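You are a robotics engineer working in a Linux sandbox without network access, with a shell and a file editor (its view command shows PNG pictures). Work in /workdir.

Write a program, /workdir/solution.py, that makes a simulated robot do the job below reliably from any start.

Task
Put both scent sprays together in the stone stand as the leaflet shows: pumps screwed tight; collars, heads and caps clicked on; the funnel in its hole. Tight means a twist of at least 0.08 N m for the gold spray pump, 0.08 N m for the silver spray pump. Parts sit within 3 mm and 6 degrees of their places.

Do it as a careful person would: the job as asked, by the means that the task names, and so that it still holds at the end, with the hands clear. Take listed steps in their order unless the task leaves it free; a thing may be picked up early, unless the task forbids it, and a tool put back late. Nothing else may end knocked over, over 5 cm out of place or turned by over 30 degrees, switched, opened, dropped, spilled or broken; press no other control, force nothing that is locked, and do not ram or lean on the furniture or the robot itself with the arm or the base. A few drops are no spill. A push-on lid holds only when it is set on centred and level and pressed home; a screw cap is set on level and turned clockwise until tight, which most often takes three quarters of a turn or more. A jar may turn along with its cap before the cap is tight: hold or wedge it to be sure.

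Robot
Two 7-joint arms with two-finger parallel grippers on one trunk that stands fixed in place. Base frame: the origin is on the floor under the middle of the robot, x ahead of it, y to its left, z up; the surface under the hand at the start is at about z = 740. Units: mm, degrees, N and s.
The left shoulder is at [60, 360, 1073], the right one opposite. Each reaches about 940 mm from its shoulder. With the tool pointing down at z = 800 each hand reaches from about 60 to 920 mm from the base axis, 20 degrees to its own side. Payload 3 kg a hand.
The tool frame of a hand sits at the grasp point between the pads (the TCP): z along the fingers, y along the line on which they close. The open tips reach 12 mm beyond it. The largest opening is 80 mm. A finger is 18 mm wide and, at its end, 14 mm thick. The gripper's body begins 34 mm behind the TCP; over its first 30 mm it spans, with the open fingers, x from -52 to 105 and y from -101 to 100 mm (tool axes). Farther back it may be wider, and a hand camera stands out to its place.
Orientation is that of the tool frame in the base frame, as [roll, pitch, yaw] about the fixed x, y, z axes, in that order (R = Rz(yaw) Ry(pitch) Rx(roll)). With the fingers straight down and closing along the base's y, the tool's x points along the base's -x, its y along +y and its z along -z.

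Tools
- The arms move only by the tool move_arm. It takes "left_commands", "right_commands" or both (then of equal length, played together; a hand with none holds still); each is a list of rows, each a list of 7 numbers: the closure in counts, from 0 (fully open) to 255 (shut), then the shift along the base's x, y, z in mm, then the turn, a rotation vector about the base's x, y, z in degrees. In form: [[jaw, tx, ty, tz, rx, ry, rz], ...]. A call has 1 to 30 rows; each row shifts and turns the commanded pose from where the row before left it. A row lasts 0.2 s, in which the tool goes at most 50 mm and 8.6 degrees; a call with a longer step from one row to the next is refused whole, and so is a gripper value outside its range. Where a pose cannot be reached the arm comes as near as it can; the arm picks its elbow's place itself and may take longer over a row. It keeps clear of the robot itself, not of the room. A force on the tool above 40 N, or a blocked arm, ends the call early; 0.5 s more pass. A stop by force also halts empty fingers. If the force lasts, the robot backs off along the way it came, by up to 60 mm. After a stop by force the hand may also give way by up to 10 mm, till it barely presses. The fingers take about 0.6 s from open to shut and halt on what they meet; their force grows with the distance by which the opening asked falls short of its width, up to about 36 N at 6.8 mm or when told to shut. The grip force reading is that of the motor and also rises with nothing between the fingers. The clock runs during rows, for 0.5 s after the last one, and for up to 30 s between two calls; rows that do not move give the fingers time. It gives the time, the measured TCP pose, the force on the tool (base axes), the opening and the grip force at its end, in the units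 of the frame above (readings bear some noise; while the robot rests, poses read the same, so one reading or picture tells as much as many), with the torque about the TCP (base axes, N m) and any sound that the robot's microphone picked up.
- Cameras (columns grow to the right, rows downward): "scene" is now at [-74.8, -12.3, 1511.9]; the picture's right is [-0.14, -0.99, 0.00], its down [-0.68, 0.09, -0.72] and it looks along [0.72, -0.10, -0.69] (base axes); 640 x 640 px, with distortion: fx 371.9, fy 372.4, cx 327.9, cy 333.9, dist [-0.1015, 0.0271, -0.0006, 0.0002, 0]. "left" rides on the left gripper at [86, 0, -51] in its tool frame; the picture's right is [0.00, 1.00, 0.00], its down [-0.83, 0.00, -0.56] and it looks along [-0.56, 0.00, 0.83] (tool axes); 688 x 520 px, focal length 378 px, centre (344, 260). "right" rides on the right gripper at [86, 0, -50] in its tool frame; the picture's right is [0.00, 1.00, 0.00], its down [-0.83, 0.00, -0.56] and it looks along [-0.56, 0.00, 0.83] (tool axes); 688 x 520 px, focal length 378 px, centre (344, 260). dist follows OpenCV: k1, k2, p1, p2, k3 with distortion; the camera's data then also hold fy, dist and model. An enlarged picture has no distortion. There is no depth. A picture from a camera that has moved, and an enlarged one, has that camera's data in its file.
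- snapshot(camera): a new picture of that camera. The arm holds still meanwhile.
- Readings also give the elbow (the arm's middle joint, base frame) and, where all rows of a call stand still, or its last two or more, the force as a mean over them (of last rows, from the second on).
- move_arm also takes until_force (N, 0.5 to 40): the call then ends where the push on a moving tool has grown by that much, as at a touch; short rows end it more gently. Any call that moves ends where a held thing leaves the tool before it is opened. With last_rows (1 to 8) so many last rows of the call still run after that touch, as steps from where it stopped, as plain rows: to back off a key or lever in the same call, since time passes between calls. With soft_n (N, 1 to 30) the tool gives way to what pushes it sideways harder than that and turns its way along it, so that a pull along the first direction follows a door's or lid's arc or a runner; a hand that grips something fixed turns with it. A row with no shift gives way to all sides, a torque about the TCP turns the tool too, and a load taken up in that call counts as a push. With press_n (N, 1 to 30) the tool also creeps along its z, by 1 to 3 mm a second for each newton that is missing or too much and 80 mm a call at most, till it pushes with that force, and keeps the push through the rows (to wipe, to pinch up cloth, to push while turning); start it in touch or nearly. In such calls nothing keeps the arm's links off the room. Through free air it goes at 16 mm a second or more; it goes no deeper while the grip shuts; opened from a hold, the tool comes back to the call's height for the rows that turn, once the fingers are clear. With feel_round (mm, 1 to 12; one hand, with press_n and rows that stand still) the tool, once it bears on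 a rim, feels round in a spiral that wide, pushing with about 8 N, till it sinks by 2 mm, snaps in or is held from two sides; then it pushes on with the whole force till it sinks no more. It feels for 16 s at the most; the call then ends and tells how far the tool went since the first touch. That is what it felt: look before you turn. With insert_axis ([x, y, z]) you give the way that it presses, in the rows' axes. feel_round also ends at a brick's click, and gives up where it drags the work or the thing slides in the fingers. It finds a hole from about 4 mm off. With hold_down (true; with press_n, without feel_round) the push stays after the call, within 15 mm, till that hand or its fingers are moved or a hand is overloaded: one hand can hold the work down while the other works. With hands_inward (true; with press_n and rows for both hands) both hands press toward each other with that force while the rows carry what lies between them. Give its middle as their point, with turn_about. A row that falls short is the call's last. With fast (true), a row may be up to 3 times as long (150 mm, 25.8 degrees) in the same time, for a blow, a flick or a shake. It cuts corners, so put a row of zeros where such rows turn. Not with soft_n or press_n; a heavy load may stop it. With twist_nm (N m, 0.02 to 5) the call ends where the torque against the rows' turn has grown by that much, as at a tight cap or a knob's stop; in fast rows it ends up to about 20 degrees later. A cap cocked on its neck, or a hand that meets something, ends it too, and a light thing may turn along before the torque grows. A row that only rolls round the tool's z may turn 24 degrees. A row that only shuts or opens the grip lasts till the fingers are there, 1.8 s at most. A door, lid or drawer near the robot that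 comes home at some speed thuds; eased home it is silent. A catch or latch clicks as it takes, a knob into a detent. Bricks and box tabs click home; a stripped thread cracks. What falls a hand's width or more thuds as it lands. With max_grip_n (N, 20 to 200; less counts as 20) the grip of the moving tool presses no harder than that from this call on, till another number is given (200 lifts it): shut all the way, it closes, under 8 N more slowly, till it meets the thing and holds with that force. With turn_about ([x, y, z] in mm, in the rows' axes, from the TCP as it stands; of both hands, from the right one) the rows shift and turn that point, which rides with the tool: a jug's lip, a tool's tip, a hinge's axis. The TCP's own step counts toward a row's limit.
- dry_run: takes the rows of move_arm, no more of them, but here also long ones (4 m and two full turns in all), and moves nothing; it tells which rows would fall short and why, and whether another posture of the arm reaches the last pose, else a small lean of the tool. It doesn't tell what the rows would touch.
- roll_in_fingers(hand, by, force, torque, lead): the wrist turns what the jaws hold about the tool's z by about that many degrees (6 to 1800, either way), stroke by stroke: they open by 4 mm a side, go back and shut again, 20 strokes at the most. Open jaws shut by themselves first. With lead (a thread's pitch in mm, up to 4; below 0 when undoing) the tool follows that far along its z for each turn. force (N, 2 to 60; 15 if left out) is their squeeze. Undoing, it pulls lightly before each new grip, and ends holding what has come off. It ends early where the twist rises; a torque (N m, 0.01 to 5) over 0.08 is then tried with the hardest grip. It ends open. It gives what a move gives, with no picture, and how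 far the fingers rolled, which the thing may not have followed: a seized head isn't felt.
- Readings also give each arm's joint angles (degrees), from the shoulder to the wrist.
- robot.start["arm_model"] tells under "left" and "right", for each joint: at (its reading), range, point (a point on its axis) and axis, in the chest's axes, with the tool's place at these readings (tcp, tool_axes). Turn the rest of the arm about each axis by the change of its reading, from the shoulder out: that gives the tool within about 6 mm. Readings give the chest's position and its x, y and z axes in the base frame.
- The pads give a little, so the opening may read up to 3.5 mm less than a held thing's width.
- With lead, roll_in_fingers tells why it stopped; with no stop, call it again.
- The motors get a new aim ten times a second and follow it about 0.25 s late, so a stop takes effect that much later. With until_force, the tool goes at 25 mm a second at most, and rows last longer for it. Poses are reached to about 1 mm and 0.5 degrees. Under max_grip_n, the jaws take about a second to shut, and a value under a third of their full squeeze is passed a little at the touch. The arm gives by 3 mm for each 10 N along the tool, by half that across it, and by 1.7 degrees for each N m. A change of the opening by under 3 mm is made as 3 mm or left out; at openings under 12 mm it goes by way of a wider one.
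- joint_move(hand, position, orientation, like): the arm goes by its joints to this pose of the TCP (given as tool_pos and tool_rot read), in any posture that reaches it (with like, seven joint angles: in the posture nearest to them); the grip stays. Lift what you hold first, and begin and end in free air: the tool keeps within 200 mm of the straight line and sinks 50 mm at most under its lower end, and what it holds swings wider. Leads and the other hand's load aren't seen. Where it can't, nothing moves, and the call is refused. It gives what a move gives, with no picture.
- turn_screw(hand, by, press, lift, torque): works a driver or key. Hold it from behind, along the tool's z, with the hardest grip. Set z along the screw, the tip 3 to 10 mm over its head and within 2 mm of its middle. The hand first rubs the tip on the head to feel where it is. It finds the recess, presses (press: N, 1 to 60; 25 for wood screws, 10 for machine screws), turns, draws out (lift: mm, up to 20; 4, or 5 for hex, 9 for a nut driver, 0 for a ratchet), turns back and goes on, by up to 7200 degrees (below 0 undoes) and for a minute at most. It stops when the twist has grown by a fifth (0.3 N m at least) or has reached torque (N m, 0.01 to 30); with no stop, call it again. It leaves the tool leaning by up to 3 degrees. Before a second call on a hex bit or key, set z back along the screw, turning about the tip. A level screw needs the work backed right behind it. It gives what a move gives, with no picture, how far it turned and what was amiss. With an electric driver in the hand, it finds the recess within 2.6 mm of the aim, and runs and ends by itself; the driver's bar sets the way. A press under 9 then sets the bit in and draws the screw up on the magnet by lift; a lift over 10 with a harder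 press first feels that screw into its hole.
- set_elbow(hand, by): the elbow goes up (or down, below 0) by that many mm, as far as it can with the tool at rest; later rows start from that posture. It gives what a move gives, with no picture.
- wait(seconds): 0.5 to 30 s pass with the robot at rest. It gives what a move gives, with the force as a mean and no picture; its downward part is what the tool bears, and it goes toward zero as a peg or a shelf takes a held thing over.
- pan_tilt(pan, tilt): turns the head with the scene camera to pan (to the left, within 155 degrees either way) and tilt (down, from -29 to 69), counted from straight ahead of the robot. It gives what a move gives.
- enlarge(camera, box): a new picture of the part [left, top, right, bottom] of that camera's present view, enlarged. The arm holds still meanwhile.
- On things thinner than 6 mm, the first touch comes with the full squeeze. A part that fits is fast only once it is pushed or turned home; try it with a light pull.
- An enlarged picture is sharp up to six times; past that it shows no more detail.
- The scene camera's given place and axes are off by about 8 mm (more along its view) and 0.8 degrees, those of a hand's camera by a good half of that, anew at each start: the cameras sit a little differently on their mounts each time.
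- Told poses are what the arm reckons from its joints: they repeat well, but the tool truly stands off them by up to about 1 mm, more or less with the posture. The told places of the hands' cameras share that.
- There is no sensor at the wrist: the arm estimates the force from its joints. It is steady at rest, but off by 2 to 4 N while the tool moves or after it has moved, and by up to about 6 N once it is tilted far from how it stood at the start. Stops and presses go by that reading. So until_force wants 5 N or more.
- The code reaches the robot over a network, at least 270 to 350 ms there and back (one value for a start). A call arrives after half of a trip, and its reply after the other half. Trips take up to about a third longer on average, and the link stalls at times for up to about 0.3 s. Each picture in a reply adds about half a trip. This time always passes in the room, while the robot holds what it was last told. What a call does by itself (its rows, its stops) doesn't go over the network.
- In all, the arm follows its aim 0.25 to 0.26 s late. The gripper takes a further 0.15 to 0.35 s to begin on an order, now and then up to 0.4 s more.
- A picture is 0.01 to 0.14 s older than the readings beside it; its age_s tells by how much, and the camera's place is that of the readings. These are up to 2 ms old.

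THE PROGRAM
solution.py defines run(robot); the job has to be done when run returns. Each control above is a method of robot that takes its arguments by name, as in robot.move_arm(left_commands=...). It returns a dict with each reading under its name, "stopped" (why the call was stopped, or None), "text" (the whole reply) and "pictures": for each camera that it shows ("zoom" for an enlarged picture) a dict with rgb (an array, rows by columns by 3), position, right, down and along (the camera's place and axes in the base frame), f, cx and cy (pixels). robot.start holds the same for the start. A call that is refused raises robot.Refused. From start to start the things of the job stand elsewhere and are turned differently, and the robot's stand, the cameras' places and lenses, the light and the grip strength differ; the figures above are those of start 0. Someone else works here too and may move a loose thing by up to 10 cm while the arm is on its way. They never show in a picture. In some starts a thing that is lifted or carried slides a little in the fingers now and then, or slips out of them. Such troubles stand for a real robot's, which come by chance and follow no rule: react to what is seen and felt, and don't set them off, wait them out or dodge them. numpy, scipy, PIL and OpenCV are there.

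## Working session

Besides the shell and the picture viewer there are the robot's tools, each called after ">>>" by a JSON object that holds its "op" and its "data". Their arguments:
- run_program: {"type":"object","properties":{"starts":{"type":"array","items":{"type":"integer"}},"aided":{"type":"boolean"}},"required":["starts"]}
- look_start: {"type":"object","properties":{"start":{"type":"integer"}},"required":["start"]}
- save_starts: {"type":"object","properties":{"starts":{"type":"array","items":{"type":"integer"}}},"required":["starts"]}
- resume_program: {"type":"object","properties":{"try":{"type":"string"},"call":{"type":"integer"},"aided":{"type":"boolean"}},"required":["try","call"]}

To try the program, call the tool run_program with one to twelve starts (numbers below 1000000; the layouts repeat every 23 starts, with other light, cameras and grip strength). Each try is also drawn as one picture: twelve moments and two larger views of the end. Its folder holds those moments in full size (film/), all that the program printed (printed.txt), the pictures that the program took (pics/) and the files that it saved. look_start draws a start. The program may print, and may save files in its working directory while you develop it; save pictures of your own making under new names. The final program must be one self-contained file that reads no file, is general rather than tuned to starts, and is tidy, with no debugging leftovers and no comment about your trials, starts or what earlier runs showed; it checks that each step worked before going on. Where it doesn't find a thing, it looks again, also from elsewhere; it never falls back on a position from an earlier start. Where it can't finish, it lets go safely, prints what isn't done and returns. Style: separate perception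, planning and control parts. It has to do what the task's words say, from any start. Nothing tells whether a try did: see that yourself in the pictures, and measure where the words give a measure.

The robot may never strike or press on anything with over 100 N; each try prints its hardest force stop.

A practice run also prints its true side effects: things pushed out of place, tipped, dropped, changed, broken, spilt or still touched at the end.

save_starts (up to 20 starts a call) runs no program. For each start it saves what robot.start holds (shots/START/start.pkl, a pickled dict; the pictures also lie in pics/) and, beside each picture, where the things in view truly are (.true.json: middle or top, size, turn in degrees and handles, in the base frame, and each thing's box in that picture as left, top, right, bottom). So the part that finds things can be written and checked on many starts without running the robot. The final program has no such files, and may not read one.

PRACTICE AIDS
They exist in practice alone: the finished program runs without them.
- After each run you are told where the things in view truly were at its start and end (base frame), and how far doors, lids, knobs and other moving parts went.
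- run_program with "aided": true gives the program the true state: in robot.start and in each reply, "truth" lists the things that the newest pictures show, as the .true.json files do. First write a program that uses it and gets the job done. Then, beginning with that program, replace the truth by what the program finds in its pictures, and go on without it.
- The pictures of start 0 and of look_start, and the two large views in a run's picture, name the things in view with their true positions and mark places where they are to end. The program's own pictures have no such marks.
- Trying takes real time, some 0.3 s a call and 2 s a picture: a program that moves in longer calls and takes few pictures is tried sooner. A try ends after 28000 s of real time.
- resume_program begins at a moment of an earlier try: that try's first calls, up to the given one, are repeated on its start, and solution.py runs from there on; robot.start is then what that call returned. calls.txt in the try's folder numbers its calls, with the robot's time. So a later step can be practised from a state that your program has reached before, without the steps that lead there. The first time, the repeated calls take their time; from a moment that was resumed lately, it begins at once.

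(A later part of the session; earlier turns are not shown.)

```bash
        return root, root + 88 * inward / np.linalg.norm(inward, axis=1, keepdims=True)

    def effort(self, specs):
        stretch = np.linalg.norm(self.joints(specs)[1] - self.shoulder, axis=1)
        twist = np.abs(self.twist(specs)[0])
        cost = (np.maximum(stretch - 560, 0) / 90) ** 2 + (np.maximum(twist - 90, 0) / 45) ** 2 + twist / 300
        return np.where((stretch < 712) & (stretch > 300) & (twist < 152), cost, np.inf)

    def underside(self, specs):
        """Points on the underside of the wrist and the forearm."""
        root, wrist = self.joints(specs)
        centres = [(2 * root + specs[:, :3]) / 3 + (0, 0, 12), root, wrist]
        centres += [wrist + share * (self.shoulder - wrist) for share in (0.1, 0.2)]
        return np.concatenate([centre[:, None] + BALL for centre in centres], axis=1)


class Relief:
    """The height of the things over each point of the table, with margins of three widths round them."""

    CELL, ORIGIN, CELLS = 2.0, np.array([150.0, -800.0]), (520, 800)

    def __init__(self, things, exact=()):
        heights, exact_heights = self.heights(things), self.heights(exact)
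        self.tight, self.safe, self.roomy = (
            np.maximum(cv2.dilate(heights, cv2.getStructuringElement(cv2.MORPH_ELLIPSE, (cells, cells))), exact_heights)
            for cells in (3, 7, 17))

    def heights(self, things):
        heights = np.full(self.CELLS, TABLE, np.float32)
        for piece, place in [(piece, thing.pose) for thing in things for piece in thing.shape.pieces]:
            corners = self.cells(apply(place, piece.corners))
            cells = grid(*[np.arange(max(low - 1, 0), min(high + 2, count))
                           for low, high, count in zip(corners.min(axis=0), corners.max(axis=0), self.CELLS)])
            normals = piece.planes[:, :3] @ place[:3, :3].T
            outside = (self.ORIGIN + (cells + 0.5) * self.CELL - place[:2, 3]) @ normals[:, :2].T + piece.planes[:, 3]
            outside -= np.linalg.norm(normals[:, :2], axis=1)
            upward = normals[:, 2] > -1e-3
            limits = place[2, 3] - outside / np.where(upward, np.maximum(normals[:, 2], 1e-3), normals[:, 2])
            top, bottom = limits[:, upward].min(axis=1), limits[:, ~upward].max(axis=1)
            index = tuple(cells[top > bottom].astype(int).T)
            heights[index] = np.maximum(heights[index], np.minimum(top[top > bottom], apply(place, piece.corners)[:, 2].max()))
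        return heights

    def cells(self, points):
        return np.clip(((points[..., :2] - self.ORIGIN) / self.CELL).astype(int), 0, np.array(self.CELLS) - 1)

    def gap(self, points, heights):
        """How high the lowest of each set of points is over one of the three maps."""
        cells = self.cells(points)
        return (points[..., 2] - heights[cells[..., 0], cells[..., 1]]).min(axis=-1)

    def free_places(self, count):
        """Places on the table that are far from all things and lie between the arms."""
        room = self.CELL * cv2.distanceTransform((self.tight <= TABLE).astype(np.uint8), cv2.DIST_L2, 3)
        places = grid(np.arange(360, 740, 20), spaced(340, 20))
        rooms = room[tuple(self.cells(places).T)]
        merit = np.where(rooms > 60, np.minimum(rooms, 130) - np.linalg.norm(places - (500, 0), axis=1) / 5, -np.inf)
        chosen = []
        while len(chosen) < count and np.isfinite(merit.max()):
            chosen.append(places[merit.argmax()])
            merit[np.linalg.norm(places - chosen[-1], axis=1) < 90] = -np.inf
        return chosen


def in_room(specs, points):
    """Points of the tool frame, in the room, for each of several hand poses."""
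    return points @ hand_axes(specs[:, 3], specs[:, 4]).swapaxes(1, 2) + specs[:, None, :3]


def finger_skins(opening):
    return np.vstack([apply(place, FINGER_SKIN) for place in finger_poses(opening)])


@dataclass
class Grip:
    """How a part lies in the hand."""
    origin: np.ndarray  # the part's origin in the tool frame
    slant: float        # the hand's tilt when the part is upright
    width: float
    cost: float = 0.0
    spin: float = 0.0   # how far a square part is turned against the hand

    @classmethod
    def of_held(cls, part, width):
        axis, side = part.offset[:3, 2], part.offset[:3, 1]
        slant = math.degrees(math.atan2(-axis[0], -axis[2]))
        spin = heading(turn([0, -slant, 0]) @ DOWN @ side) if part.kind.period else 0
        return cls(part.offset[:3, 3], slant, width, spin=wrapped(spin, 90))

    def specs(self, facings):
        """The hand's poses that put the part as the facings say."""
        yaw, tilt = facings[:, 3] - self.spin, wrapped(self.slant - facings[:, 4])
        return np.column_stack([facings[:, :3] - hand_axes(yaw, tilt) @ self.origin, yaw, tilt])


def facings_of(kind, place, yaws=YAWS):
    """The ways for a hand to face a part, in rows of: its origin, the yaw, its lean that way, a cost."""
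    axis = place[:3, 2]
    if 20 < lean_of(place) < 160:
        yaws = heading(axis) + np.array([0.0, 180.0])
    elif kind.period:
        yaws = heading(place[:3, 0]) + np.arange(0.0, 360.0, kind.period)
    leans = np.degrees(np.arctan2(axis[0] * np.cos(np.radians(yaws)) + axis[1] * np.sin(np.radians(yaws)), axis[2]))
    return np.column_stack([np.tile(place[:3, 3], (len(yaws), 1)), yaws, leans, np.zeros(len(yaws))])


def facing_near(kind, place, yaw):
    facings = facings_of(kind, place, np.array([yaw]))
    return facings[[np.abs(wrapped(facings[:, 3] - yaw)).argmin()]]


@functools.cache
def grips_of(kind):
    """All grips in which the pads bear well on a part and nothing else of the hand touches it."""
    grips, surface = [], skin(kind.shape.pieces, 3.5)
    for (low, high, width), slant in itertools.product(kind.zones, spaced(172.5, 7.5)):
        axes = turn([0, -slant, 0]) @ DOWN
        pads = grid((0, 3, -3, 5.5, -5.5), [0], np.arange(low - 4.25, high + 8, max(1.5, (high - low) / 8)))
        origins = PAD_MIDDLE * UP - pads @ axes
        line = (np.linspace(low, high, 40)[:, None] * UP) @ axes + origins[:, None] - PAD_MIDDLE * UP
        borne = (np.abs(line).max(axis=2) < PAD_HALF - 0.7).mean(axis=1) * (high - low)
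        best = min(high - low, 2 * PAD_HALF - 1.4)
        for pad, origin, length in zip(pads, origins, borne):
            points = surface @ axes + origin
            at_finger = np.column_stack([points[:, 0], np.abs(points[:, 1]) - width / 2 - 1.2, points[:, 2]])
            if (length > 0.5 * best and all(piece.distance(at_finger).min() > 0.6 for piece in FINGER.pieces)
                    and all(piece.distance(points).min() > 4 for piece in PALM.pieces)):
                cost = 3 * max(1 - length / best, 0) + abs(pad[0]) / 4 + abs(pad[2] - high + PAD_HALF) / 40
                grips.append(Grip(origin, slant, width, cost + 3 * (high - low < 6)))
    return grips


@dataclass
class Move:
    """One way to take a part somewhere. 'start' is None if it is held already, 'end' if it stays."""
    arm: object
    grip: Grip
    start: np.ndarray
    end: np.ndarray
    to_seat: bool = False


class Planner:
    SPREAD, LET_GO, CLEARANCE = 15.0, 9.0, 16.0

    def __init__(self, world, arms):
        self.world, self.arms = world, arms

    def relief(self, part=None):
        """The things in the way of a hand that works on a part. Its own flacon needs no margin."""
        others = [item for item in self.world.known() if item is not part]
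        own = self.world.with_riders(part.base) if part and part.base.base else []
        return Relief([item for item in others if item not in own], [item for item in others if item in own])

    def crowding(self, relief, specs, opening, target):
        """The cost of hand poses that are near to things, or from which a target can't be seen."""
        cost = np.full(len(specs), np.inf)
        fingers = in_room(specs, finger_skins(opening))
        free = np.flatnonzero(relief.gap(fingers, relief.tight) > 1.2)
        palm = in_room(specs[free], PALM_SKIN)
        near = np.minimum(relief.gap(fingers[free], relief.roomy), relief.gap(palm, relief.roomy) - 8) < 0
        eyes = in_room(raised(specs[free], 12), EYE[None])
        sight = eyes + np.linspace(0, 0.7, 16)[:, None] * (target[free, None] - eyes)
        cost[free] = np.where(relief.gap(palm, relief.safe) > 2, near + 3 * (relief.gap(sight, relief.tight) < 0), np.inf)
        return cost

    def cheapest_pose(self, relief, grip, facings, opening, focus, arms, barred):
        """For each arm, the cost of its best pose with this grip, and that pose."""
        specs = grip.specs(facings)
        usable = np.abs(specs[:, 4]) < 63
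        specs, facings = specs[usable], facings[usable]
        best = {arm: (np.inf, None) for arm in arms}
        if not len(specs):
            return best
        costs = facings[:, 5] + (specs[:, 4] / 30) ** 2 + self.crowding(relief, specs, opening, facings[:, :3] + focus * UP)
        for arm in arms:
            total = costs + arm.reach.effort(specs) + np.where(
                relief.gap(arm.reach.underside(specs), relief.roomy) > 0, 0, np.inf)
            for spec in barred[arm]:
                change = np.abs(wrapped(specs - spec, np.array([1e6, 1e6, 1e6, 360, 360])))
                total[(change < (30, 30, 30, 20, 10)).all(axis=1)] = np.inf
            best[arm] = total.min(), arm.reach.unwound(specs[total.argmin()])
        return best

    def cheapest_move(self, part, ends, barred):
        """The best way to take a part to one of these facings, or (with None) to grip it where it is."""
        kind, relief, held = part.kind, self.relief(part), part.carrier in self.arms
        arms = [part.carrier] if held else self.arms
        starts = None if held else facings_of(kind, part.pose if ends is not None else part.goal)
        sides = [facings for facings in (starts, ends) if facings is not None]

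        def bound(grip):
            return grip.cost + sum((f[:, 5] + (wrapped(grip.slant - f[:, 4]) / 30) ** 2).min() for f in sides)

        best_cost, best = 30.0, None
        for grip in sorted([Grip.of_held(part, part.carrier.opening + 1)] if held else grips_of(kind), key=bound):
            if bound(grip) + 0.5 > best_cost:
                break
            picks = places = {arm: (0.0, None) for arm in arms}
            if starts is not None:
                picks = self.cheapest_pose(relief, grip, starts, grip.width + self.SPREAD, kind.hub, arms, barred)
            if ends is not None and min(cost for cost, _ in picks.values()) < np.inf:
                places = self.cheapest_pose(relief, grip, ends, grip.width + self.LET_GO, kind.entry, arms, barred)
            for arm in arms:
                cost = grip.cost + picks[arm][0] + places[arm][0]
                if cost < best_cost:
                    best_cost, best = cost, Move(arm, grip, picks[arm][1], places[arm][1])
        return best

    def stopovers(self, part):
        """Facings for a part at free places, from which it gets to its seat more easily."""
        kind, rows = part.kind, []
        seat_arms = [arm for arm in self.arms if math.dist(arm.reach.shoulder[:2], part.goal[:2, 3]) < 790] or self.arms
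        leans = {lean: lean / 30 for lean in kind.leans if lean != 180}
        leans.update({105: 5.0, 20: 2.0} if 0 in leans else {105: 5.0})
        for place, (lean, cost) in itertools.product(self.relief(part).free_places(4), leans.items()):
            if lean < max(lean_of(part.pose), min(leans)) + 20:
                for yaw in YAWS:
                    next_grip = np.array([[*place, TABLE + 20, yaw, -min(lean, 45)]])
                    onward = min(arm.reach.effort(next_grip if lean > 20 else next_grip * (1, 1, 1, 0, 0))[0]
                                 for arm in seat_arms)
                    origin = resting(kind, place, TABLE, yaw, lean)[:3, 3]
                    rows += [[*origin, yaw, lean, cost + onward], [*origin, yaw + 180, -lean, cost + onward]]
        rows = np.array(rows).reshape(-1, 6)
        return rows[np.isfinite(rows[:, 5])]

    def plan(self, part, to_seat=True):
        """The next move for a part: grip it on its seat, take it there, or take it to a stopover."""
        barred = {arm: [] for arm in self.arms}
        for aim in ["stay"] if part.carrier is part.base else ["seat", "stopover"][not to_seat:]:
            ends = None if aim == "stay" else facings_of(part.kind, part.goal) if aim == "seat" else self.stopovers(part)
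            for _ in range(25 if ends is None or len(ends) else 0):
                move = self.cheapest_move(part, ends, barred)
                if move is None:
                    break
                out_of_reach = self.first_out_of_reach(part, move)
                if out_of_reach is None:
                    move.to_seat = aim != "stopover"
                    return move
                barred[move.arm].append(out_of_reach)
        return None

    def first_out_of_reach(self, part, move):
        """Tries a move in a dry run. Gives its start or its end, if the arm wouldn't get there."""
        way = [move.arm.spec]
        for spec, lift in ((move.start, 70), (move.end, 70 + part.kind.free)):
            if spec is not None:
                way += [raised(spec, lift), spec, raised(spec, lift)]
                if not move.arm.can_follow(way[1:]):
                    return spec
        return None

    def route(self, arm, goal):
        """A way for a hand, with what it holds, to a pose that is in free air: up, across and down."""
        load = [item for item in self.world.items if item.carrier is arm]
        relief = Relief([item for item in self.world.known() if item not in load])
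        start, goal = arm.spec, arm.reach.unwound(goal)
        specs = np.linspace(start, goal, 2 + int(np.linalg.norm((goal - start) * (1, 1, 0, 2, 2)) / 10))
        specs[:, 2] = TABLE
        points = np.vstack([finger_skins(arm.opening), finger_skins(80 if not load else arm.opening), PALM_SKIN]
                           + [apply(item.offset, item.shape.corners) for item in load])
        level = TABLE + self.CLEARANCE - min(relief.gap(in_room(specs, points), relief.roomy).min(),
                                             relief.gap(arm.reach.underside(specs), relief.roomy).min())
        return [raised(spec, max(level - spec[2], 0)) for spec in (start, goal)]


E
cat > src/40_arm.py <<'E'
# =============================================================================
# 4. Control
# =============================================================================

class Setback(Exception):
    """A step didn't go as planned; the job goes on from what is seen next."""


class Arm:
    """One arm with its gripper. Every move starts from the pose last read."""

    known, carrier = True, None

    def __init__(self, robot, side):
        self.robot, self.side, self.reach = robot, side, Reach(side)
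        self.jaw, self.sounds = 0, []
        self.read(robot.start)

    def read(self, reply):
        axes = Rotation.from_euler("xyz", reply[self.side + "_tool_rot"], degrees=True).as_matrix()
        self.pose = pose(reply[self.side + "_tool_pos"], axes)
        self.opening = reply[self.side + "_gripper_width"]
        self.sounds.append(str(reply.get("heard", "")))
        return reply

    def rides_on(self, _):
        return False

    @property
    def spec(self):
        yaw = heading(self.pose[:3, 1]) - 90
        tilt = math.degrees(math.atan2(-self.pose[2, 0], -self.pose[2, 2]))
        return self.reach.unwound([*self.pose[:3, 3], yaw, tilt])

    def hand(self):
        return [Thing(FINGER, self, place) for place in finger_poses(self.opening)] + [Thing(PALM, self, pose())]

    def rows(self, specs, step, turn_step=8.0):
        rows, here, start = [], self.pose, self.spec
        for goal in specs:
            count = math.ceil(max(math.dist(start[:3], goal[:3]) / step, math.dist(start[3:], goal[3:]) / turn_step, 1))
            for there in map(hand_pose, np.linspace(start, goal, count + 1)[1:]):
                rows.append([self.jaw, *(there - here)[:3, 3].tolist(), *turn_between(here, there).tolist()])
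                here = there
            start = goal
        return rows

    def run(self, rows, **options):
        """Plays rows. Gives why they were stopped, or None."""
        for first in range(0, len(rows), 30):
            reply = self.read(self.robot.move_arm(**{self.side + "_commands": rows[first:first + 30]}, **options))
            if reply["stopped"]:
                if "left the tool" in reply["stopped"]:
                    raise Setback("it slipped out of the fingers")
                return reply["stopped"]
        return None

    def can_follow(self, specs):
        rows = self.rows(specs, 400, 40)
        return len(rows) <= 30 and "every row is in reach" in self.robot.dry_run(**{self.side + "_commands": rows})

    def move(self, *specs, step=40.0):
        """Moves through free air."""
        specs = [self.reach.unwound(spec) for spec in specs]
        stopped = self.run(self.rows(specs, step))
        if stopped or math.dist(self.pose[:3, 3], specs[-1][:3]) > 6:
            raise Setback(f"the {self.side} hand didn't get there ({stopped or 'out of reach'})")

    def feel_to(self, spec, step=4.0):
        """Moves slowly, as far as a touch. Tells whether there was one."""
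        return self.run(self.rows([self.reach.unwound(spec)], step), until_force=7) is not None

    def lower(self, by, step):
        """Goes straight down, as far as a touch. Tells whether there was one."""
        count = math.ceil(by / step)
        return self.run([[self.jaw, 0, 0, -by / count, 0, 0, 0]] * count, until_force=7) is not None

    def rise(self, by, step=12.0):
        count = math.ceil(by / step)
        return self.run([[self.jaw, 0, 0, by / count, 0, 0, 0]] * count)

    def open_to(self, width):
        self.jaw = round(255 * min(max(1 - width / 80, 0), 1))
        self.run([[self.jaw, 0, 0, 0, 0, 0, 0]])

    def press(self, force, rows=8, **options):
        """Pushes straight down."""
        return self.run([[self.jaw, 0, 0, 0, 0, 0, 0]] * rows, press_n=force, insert_axis=[0, 0, -1], **options)

    def screw(self, angle, torque):
        """Turns what the fingers hold, clockwise from above. Tells whether the twist rose to the torque."""
        reply = self.read(self.robot.roll_in_fingers(hand=self.side, by=angle, force=20, torque=torque,
                                                     lead=math.copysign(2, angle)))
        self.jaw = round(255 * (1 - self.opening / 80))
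        return "torque asked" in str(reply["stopped"])

    def heard(self, sound):
        return any(sound in entry for entry in self.sounds)


E
cat > src/50_job.py <<'E'
# =============================================================================
# 5. The job
# =============================================================================

TIGHT = 0.13    # N m: well over the 0.08 that is asked for
LOOKOUTS = np.array([[540, 190, 1040, 0, 8], [430, 150, 1040, 0, -8], [660, 330, 1040, -10, 0], [520, 380, 1000, 20, -5],
                     [620, 40, 1040, -40, 0], [400, 60, 1000, -50, -15], [640, 420, 960, -70, 10]], float)
REST = np.array([380, 520, 1050, 10, 0], float)


def on_side(arm, spec):
    """A pose given for the left hand, mirrored for the right one."""
    return spec * (1, arm.reach.sign, 1, arm.reach.sign, 1)


class Job:
    def __init__(self, robot):
        self.world = World()
        self.arms = [Arm(robot, side) for side in ("left", "right")]
        self.cameras = {arm: Camera(arm, self.world) for arm in self.arms}
        self.planner = Planner(self.world, self.arms)

    # ---- getting about

    def travel(self, arm, goal):
        """Takes a hand over the goal, and as far down to it as is free. The other hand makes way."""
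        for other in self.arms:
            if other is not arm and math.dist(other.spec[:3], on_side(other, REST)[:3]) > 20:
                self.fly(other, on_side(other, REST))
        self.fly(arm, goal)

    def fly(self, arm, goal):
        above_start, above_goal = self.planner.route(arm, goal)
        if above_start[2] > arm.spec[2] + 3:
            arm.rise(above_start[2] - arm.spec[2], 15)
        if not self.held_by(arm):
            arm.jaw = 0
        arm.move(above_goal)

    def held_by(self, arm):
        return next((part for part in self.world.parts if part.carrier is arm), None)

    # ---- looking

    def prepare(self):
        """Calibrates both cameras on their fingers and takes a first look."""
        for arm, camera in self.cameras.items():
            for lookout in LOOKOUTS[1:4]:
                if camera.calibrate():
                    break
                arm.move(on_side(arm, lookout))
            camera.overview()

    def survey(self):
        """Looks over the table, from one place after another, till nothing is missing."""
        lost = [item.last_seen for item in self.world.items if not item.known and item.last_seen is not None]
        views = [(arm, on_side(arm, lookout)) for lookout in LOOKOUTS for arm in self.arms]
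        if lost:
            views.sort(key=lambda view: math.dist(view[1][:2] + (60, 0), lost[0][:2]))
        for arm, lookout in views:
            if all(item.known for item in self.world.items):
                return
            if not any(self.held_by(other) for other in self.arms if other is not arm):
                try:
                    self.travel(arm, lookout)
                except Setback as setback:
                    print(setback)
                self.cameras[arm].scan(self.cameras[arm].overview())

    def look_for(self, arm, item):
        """Finds a thing anew from where the hand is, and looks again till it keeps its place."""
        camera = self.cameras[arm]
        for _ in range(4):
            item.lose()
            camera.scan(camera.view())
            if not item.known:
                break
            for _ in range(2):
                moved = camera.track(item)
                if moved is not None and moved < 1.5:
                    return
        raise Setback(f"the {item.name} isn't where it was")

    # ---- the steps for one part

    def take(self, part, move):
        """Grips a part as planned."""
        arm, camera, seated = move.arm, self.cameras[move.arm], part.carrier is part.base

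        def aim():
            return move.grip.specs(facing_near(part.kind, part.pose, move.start[3]))[0]

        top = apply(part.pose, part.shape.corners)[:, 2].max()
        self.travel(arm, raised(move.start, top + 45 - move.start[2]))
        expected = aim()
        if seated:
            self.inspect(arm, part)
        else:
            self.look_for(arm, part)
        change = wrapped(aim() - expected, np.array([1e6, 1e6, 1e6, 360, 360]))
        if np.linalg.norm(change[:3]) > 6 or np.abs(change[3:]).max() > 8:
            raise Setback("it lies otherwise than planned")
        arm.open_to(move.grip.width + Planner.SPREAD)
        arm.move(raised(aim(), top + 22 - aim()[2]), step=20)
        for _ in range(3):
            touched = arm.feel_to(aim())
            if touched and arm.spec[2] > aim()[2] + 2:
                raise Setback("the fingers met something on the way down")
            if not seated and camera.track(part) is None:
                raise Setback("it isn't between the fingers")
            miss = aim() - arm.spec
            if np.linalg.norm(miss[:3]) < 1.2 or touched:
                break
        arm.open_to(0)
        if not move.grip.width - 4 < arm.opening < move.grip.width + 1.5:
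            raise Setback(f"the fingers shut to {arm.opening} mm, not on the part")
        place = part.pose.copy()
        place[:3, 3] -= arm.pose[:3, 1] * ((part.hub - arm.pose[:3, 3]) @ arm.pose[:3, 1])
        part.put(place, arm)
        arm.sounds.clear()

    def deliver(self, arm, part):
        """Carries a held part over its seat, if this hand can put it there. Gives the hand's yaw, or None."""
        camera = self.cameras[arm]
        for _ in range(3):
            move = self.planner.plan(part) if self.world.stand.known else None
            if move is None or not move.to_seat:
                return None
            self.travel(arm, raised(move.end, part.kind.free + 14))
            view, goal, offset = camera.view(), part.goal, part.offset
            if camera.track(self.world.stand, view) is None:
                self.find_stand(arm)
            elif not camera.measure_held(part, camera.view_of(apply(part.pose, part.shape.corners), 14)):
                return None
            elif (math.dist(goal[:3, 3], part.goal[:3, 3]) < 5 and math.dist(offset[:3, 3], part.offset[:3, 3]) < 3
                  and np.linalg.norm(turn_between(offset, part.offset)) < 5):
                return move.end[3] + move.grip.spin
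        return None

    def find_stand(self, arm):
        self.world.stand.lose()
        self.survey()

    def line_up(self, arm, part, yaw, height):
        """Holds a part over its seat, correcting by pictures that show both."""
        camera = self.cameras[arm]
        for _ in range(5):
            spec = Grip.of_held(part, arm.opening).specs(facing_near(part.kind, part.goal, yaw))[0]
            if arm.feel_to(raised(spec, height)):
                arm.rise(4)
            around = 36 if part.base is self.world.stand else 16
            points = np.vstack([apply(part.pose, part.shape.corners), apply(part.goal, ring(around, part.kind.entry)),
                                apply(part.base.pose, (0, 0, part.base.kind.hub + 20)) if part.base.base else part.hub])
            view = camera.view_of(points, 6)
            if not camera.measure_held(part, view):
                raise Setback("it can't be made out between the fingers")
            view.covers[part] = part.pose
            if camera.track(part.base, view) is None:
                raise Setback(f"the {part.base.name} isn't where it was")
            beside, above, lean = part.off_seat()
            if beside < 0.3 and abs(above - height) < 1.5 and lean < 1.2:
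                return

    def insert(self, arm, part, yaw):
        """Lowers a part onto its seat."""
        kind = part.kind
        if kind.free > kind.entry:
            self.line_up(arm, part, yaw, kind.free + 4)
        for attempt in range(4):
            self.line_up(arm, part, yaw, kind.entry + 3)
            arm.lower(part.off_seat()[1] + 1.5, 1.5)
            if attempt and part.off_seat()[1] > kind.loose:
                arm.press(10, feel_round=2.5)
            if part.off_seat()[1] < kind.loose:
                return
            arm.rise(kind.entry + 4 - part.off_seat()[1], 4)
        raise Setback("it doesn't go in")

    def fasten(self, arm, part):
        """Clicks a held part on, or screws it tight. Tells whether that was heard or felt."""
        if part.kind.fastening == "click":
            for force in (18, 30):
                if not arm.heard("snap"):
                    arm.press(force)
            return arm.heard("snap")
        return any(arm.screw(720, TIGHT) for _ in range(3))

    def let_go(self, arm, part, base=None):
        """Opens the fingers and lifts the hand off."""
        part.put(part.pose, base)
        arm.open_to(arm.opening + Planner.LET_GO + 1)
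        arm.rise(max(apply(part.pose, part.shape.corners)[:, 2].max() + 20 - arm.pose[2, 3], 10), 8)

    def set_down(self, arm, part):
        """Puts a held part down at a free place."""
        move = self.planner.plan(part, to_seat=False)
        if move is None:
            places = self.planner.relief(part).free_places(1) or [part.hub[:2]]
            spec = arm.spec + (*(places[0] - part.hub[:2]), 0, 0, 0)
        else:
            spec = move.end
        self.travel(arm, spec)
        arm.lower(apply(part.pose, part.shape.corners)[:, 2].min() - TABLE + 1.5, 3)
        self.let_go(arm, part)

    def inspect(self, arm, part):
        """Looks whether a part is on its seat, and how high."""
        camera = self.cameras[arm]
        view = camera.view_of(np.vstack([apply(part.goal, part.shape.corners), apply(part.base.pose, part.base.shape.corners)]), 6)
        part.carrier = part.offset = None
        found = camera.track(part.base, view) is not None and camera.measure_seated(part, view)
        if not found or part.off_seat()[0] > 2.5:
            part.put(part.goal)
            part.lose()
            raise Setback("it isn't on its seat")

    def advance(self, part):
        """Takes a part one move nearer to being fastened on its seat."""
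        self.survey()
        move = self.planner.plan(part) if part.known and self.world.stand.known else None
        if move is None:
            raise Setback("there is no way to take it" if part.known else "it isn't found")
        arm, was_seated = move.arm, part.carrier is part.base
        self.take(part, move)
        if not was_seated:
            yaw = self.deliver(arm, part)
            if yaw is None:
                return self.set_down(arm, part)
            self.insert(arm, part, yaw)
        fastening = part.kind.fastening
        fastened = fastening == "rest" or ((fastening == "click" or was_seated) and self.fasten(arm, part))
        self.let_go(arm, part, part.base)
        self.inspect(arm, part)
        _, above, lean = part.off_seat()
        part.fastened = fastened and above < 1.5 and lean < 4

    def recover(self):
        """Gets both hands empty and into free air."""
        for arm in self.arms:
            part = self.held_by(arm)
            if part:
                arm.open_to(0)
                if arm.opening < 5:
                    part.lose()
                else:
                    self.set_down(arm, part)
            elif arm.jaw == 255:
                arm.open_to(arm.opening + Planner.SPREAD)

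    def assemble(self, part):
        for _ in range(14):
            try:
                self.recover()
                self.advance(part)
            except Setback as setback:
                print(f"{part.name}: {setback}")
            if part.fastened:
                return True
        return False

    def run(self):
        self.prepare()
        all(self.assemble(part) for part in self.world.parts)
        self.recover()
        for arm in self.arms:
            self.fly(arm, on_side(arm, REST))
        undone = [part.name for part in self.world.parts if not part.fastened]
        print("Not done: " + ", ".join(undone) if undone else "Both sprays are put together.")


def run(robot):
    Job(robot).run()
E
sed -i 's/^import itertools/import functools\nimport itertools/' src/00_head.py
cat > dev/trace.py <<'E'


# ---- dev tracing
import pickle, time, traceback, builtins, sys
_log=open('log.txt','w'); np.set_printoptions(precision=2,suppress=True,linewidth=200)
def log(*a): builtins.print(*a,file=_log,flush=True)
def print(*a): builtins.print(*a); log('PRINT',*a)
_NM={'gold spray pump':'gold pump','silver spray pump':'silver pump','gold spray head':'gold head','silver spray head':'silver head','red flacon cap':'red cap','blue flacon cap':'blue cap','little funnel':'funnel','scent spray leaflet':'leaflet'}
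class Proxy:
    def __init__(s,r): s.r=r; s.start=r.start; s.Refused=r.Refused; s.n=0; s.truth={}; s.t=0
    def __getattr__(s,name):
        def f(**k):
            r=getattr(s.r,name)(**k); s.n+=1
            for t in r.get('truth') or []: s.truth[_NM.get(t['name'],t['name'])]=t
            if name=='dry_run':
                if 'every row is in reach' not in r: log('  dry_run FAIL',r['text'][:260].replace('\n',' '))
            elif 'time' in r and name not in('snapshot','enlarge'):
                s.t=r['time']; h=[h for h in('left','right') if h+'_commands' in k or k.get('hand')==h][0]; rows=k.get(h+'_commands'); 
                std=('tool_pos','tool_rot','contact_force','moment','gripper_width','grip_force','joint angles','elbow','mean force','chest position','chest axes','pan, tilt','time','text','pictures','truth','stopped',' hand)',"tool's z of")
                log(f"  [{r['time']:.0f}] {name[:4]} {h[0]}",f"{len(rows)}x j{rows[-1][0]} {np.sum(rows,0)[1:].round(1).tolist()}" if rows else '',{a:b for a,b in k.items() if 'commands' not in a and a not in('insert_axis','hand')} or '',f"-> {r[h+'_tool_pos']} F{r[h+'_contact_force']} w{r[h+'_gripper_width']}",'STOP '+str(r['stopped']).replace('the force on the tool changed by as much as was asked','UF') if r['stopped'] else '',{a:b for a,b in r.items() if not a.endswith(std)} or '')
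            return r
        return f
_views=[]; _job=None
def _pp(P): return f"{P[:3,3].round(1).tolist()} lean {lean_of(P):.1f} hd {heading(P[:3,2]) if 20<lean_of(P)<160 else heading(P[:3,0]):.1f}"
def _tr(n):
    t=_job.arms[0].robot.truth.get(n); return f"T{t['centre'][:2]} {t['foot_top_z']} tilt{t['tilt']}" if t else ''
def _wrap(cls,name,show):
    old=getattr(cls,name) if cls else globals()[name]
    def f(*a,**k):
        t=time.process_time(); r=old(*a,**k); dt=time.process_time()-t
        try: m=show(r,*a,**k)
        except Exception as e: m=f'{name} showerr {e!r}'
        if m: log(m,f'({dt:.1f}s)' if dt>1 else '')
        return r
    if cls: setattr(cls,name,f)
    else: globals()[name]=f
def _announce(name):
    old=getattr(Job,name)
    def f(s,*a,**k):
        log('==',name,*[x.name if isinstance(x,Item) else x.side if isinstance(x,Arm) else round(x,1) if isinstance(x,(int,float)) else '' for x in a]); return old(s,*a,**k)
    setattr(Job,name,f)
for _n in('take','deliver','line_up','fasten','set_down','inspect','find_stand'): _announce(_n)
def _keep(v,c,*a,**k):
    v.n=len(_views); W=c.world
    _views.append(dict(jpg=cv2.imencode('.jpg',v.rgb,[1,95])[1],f=v.focal,c=v.centre+.5,cam=v.camera,tint=v.table_tint,tool=c.arm.pose,opening=c.arm.opening,side=c.arm.side,t=c.arm.robot.t,
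        world={i.name:(i.pose,getattr(i.carrier,'name',None) or getattr(i.carrier,'side',None)) for i in W.known()},truth=dict(c.arm.robot.truth),fits=[]))
_wrap(Camera,'view',_keep)
_last=[0]
_es=edge_score
def edge_score(view,shape,place,tolerance=.3):
    s=_es(view,shape,place,tolerance); _last.append(s); return s
def _best(): m=max(_last[-2:]); return f'v{len(_views)-1} s{m:.2f}'
def _fit(n,P): _views[-1]['fits'].append((n,P))
def _rec(r,world,view,items,spot):
    if r[1]: _fit(r[1].name,r[2])
    return f" recog v{len(_views)-1} {[i.name for i in items]} a{spot.area:.0f} -> {r[0]:.2f} "+(f"{r[1].name} {_pp(r[2])} {_tr(r[1].name)}" if r[1] else '')
_wrap(None,'recognise',_rec)
_wrap(None,'camera_mount',lambda r,w,*a:f"calib {r[1]:.2f} {r[0][:3,3]-w.camera[:3,3]} {turn_between(w.camera,r[0])}")
_wrap(None,'find_leaflet',lambda r,*a:f"leaflet {r[0]:.2f} {_pp(r[1])} {_tr('leaflet')}")
_wrap(Camera,'is_gone',lambda r,c,v,i:f" GONE {i.name} v{v.n}" if r else None)
def _trk(r,c,i,*a):
    _fit(i.name,i.pose); return f" track {i.name} {_best()} moved {r if r is None else round(r,2)} {_pp(i.pose)} {_tr(i.name)}"
_wrap(Camera,'track',_trk)
def _hld(r,c,i,*a):
    _fit(i.name,i.pose); g=Grip.of_held(i,0); return f" held {i.name} {_best()} {r} o{g.origin} slant {g.slant:.1f} spin {g.spin:.1f} {_tr(i.name)}"
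_wrap(Camera,'measure_held',_hld)
def _std(r,c,i,*a):
    if r: _fit(i.name,i.pose)
    return f" seated {i.name} {_best()} {r} {np.round(i.off_seat(),2) if r else ''} {_tr(i.name)}"
_wrap(Camera,'measure_seated',_std)
_wrap(Job,'line_up',lambda r,j,arm,p,*a:f" lined up {(p.pose-p.goal)[:3,3]} lean {lean_of(p.pose):.1f}")
_wrap(Job,'take',lambda r,j,p,m:f" taken o{p.offset[:3,3]}")
_wrap(Planner,'plan',lambda m,pl,p,**k:f"plan {p.name}: "+(f"{m.arm.side} seat={m.to_seat} slant {m.grip.slant:.1f} o{m.grip.origin} c{m.grip.cost:.1f} start {None if m.start is None else m.start.round(1)} end {None if m.end is None else m.end.round(1)}" if m else 'NONE'))
def main(job): job.run()
def run(robot):
    global _job
    t=time.time()
    try: _job=Job(Proxy(robot)); main(_job)
    except BaseException: log(traceback.format_exc()); builtins.print(traceback.format_exc()[-300:])
    finally:
        log('END real',round(time.time()-t),'cpu',round(time.process_time()),'calls',_job.arms[0].robot.n,'views',len(_views)); pickle.dump(_views,open('views.pkl','wb'))
E
cat > dev/survey.py <<'E'
def main(job):
    job.prepare(); job.survey()
    log('missing',[i.name for i in job.world.items if not i.known])
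    for p in job.world.parts[:10]:
        if p.known:
            job.planner.plan(p)
        if p.known or 1: p.put(p.goal,p.base)
    job.planner.plan(job.world.parts[10])
E
python3 build.py trace.py survey.py; python3 -c "
import time;t=time.time()
import lib; print(time.time()-t,len(lib.FINGER_SKIN),len(lib.PALM_SKIN))
for k in 'flacon pump collar head cap funnel'.split():
    t=time.time(); g=lib.grips_of(lib.KINDS[k]); print(k,len(g),round(time.time()-t,1),[(x.origin.round(1).tolist(),round(x.cost,2)) for x in sorted([x for x in g if x.slant==0],key=lambda x:x.cost)[:3]])
"
```

```text
0.598153829574585 235 735
flacon 1125 0.6 [([0.0, 0.0, 51.7], np.float64(0.16)), ([0.0, 0.0, 47.4], np.float64(0.25)), ([0.0, 0.0, 56.0], np.float64(0.74))]
pump 1873 0.3 [([0.0, 0.0, 57.7], np.float64(0.03)), ([0.0, 0.0, 59.3], np.float64(0.07)), ([0.0, 0.0, 56.1], np.float64(0.31))]
collar 2643 0.5 [([0.0, 0.0, 17.0], np.float64(0.96)), ([0.0, 0.0, 18.4], np.float64(1.38)), ([3.0, 0.0, 17.0], np.float64(1.71))]
head 1976 0.2 [([0.0, 0.0, 9.2], np.float64(0.02)), ([0.0, 0.0, 11.1], np.float64(0.29)), ([0.0, 0.0, 7.3], np.float64(0.4))]
cap 1661 0.5 [([0.0, 0.0, 29.0], np.float64(0.18)), ([0.0, 0.0, 21.0], np.float64(0.21)), ([0.0, 0.0, 25.0], np.float64(0.26))]
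funnel 2301 0.3 [([0.0, 0.0, 30.4], np.float64(0.02)), ([0.0, 0.0, 32.0], np.float64(0.06)), ([0.0, 0.0, 33.4], np.float64(0.1))]
```

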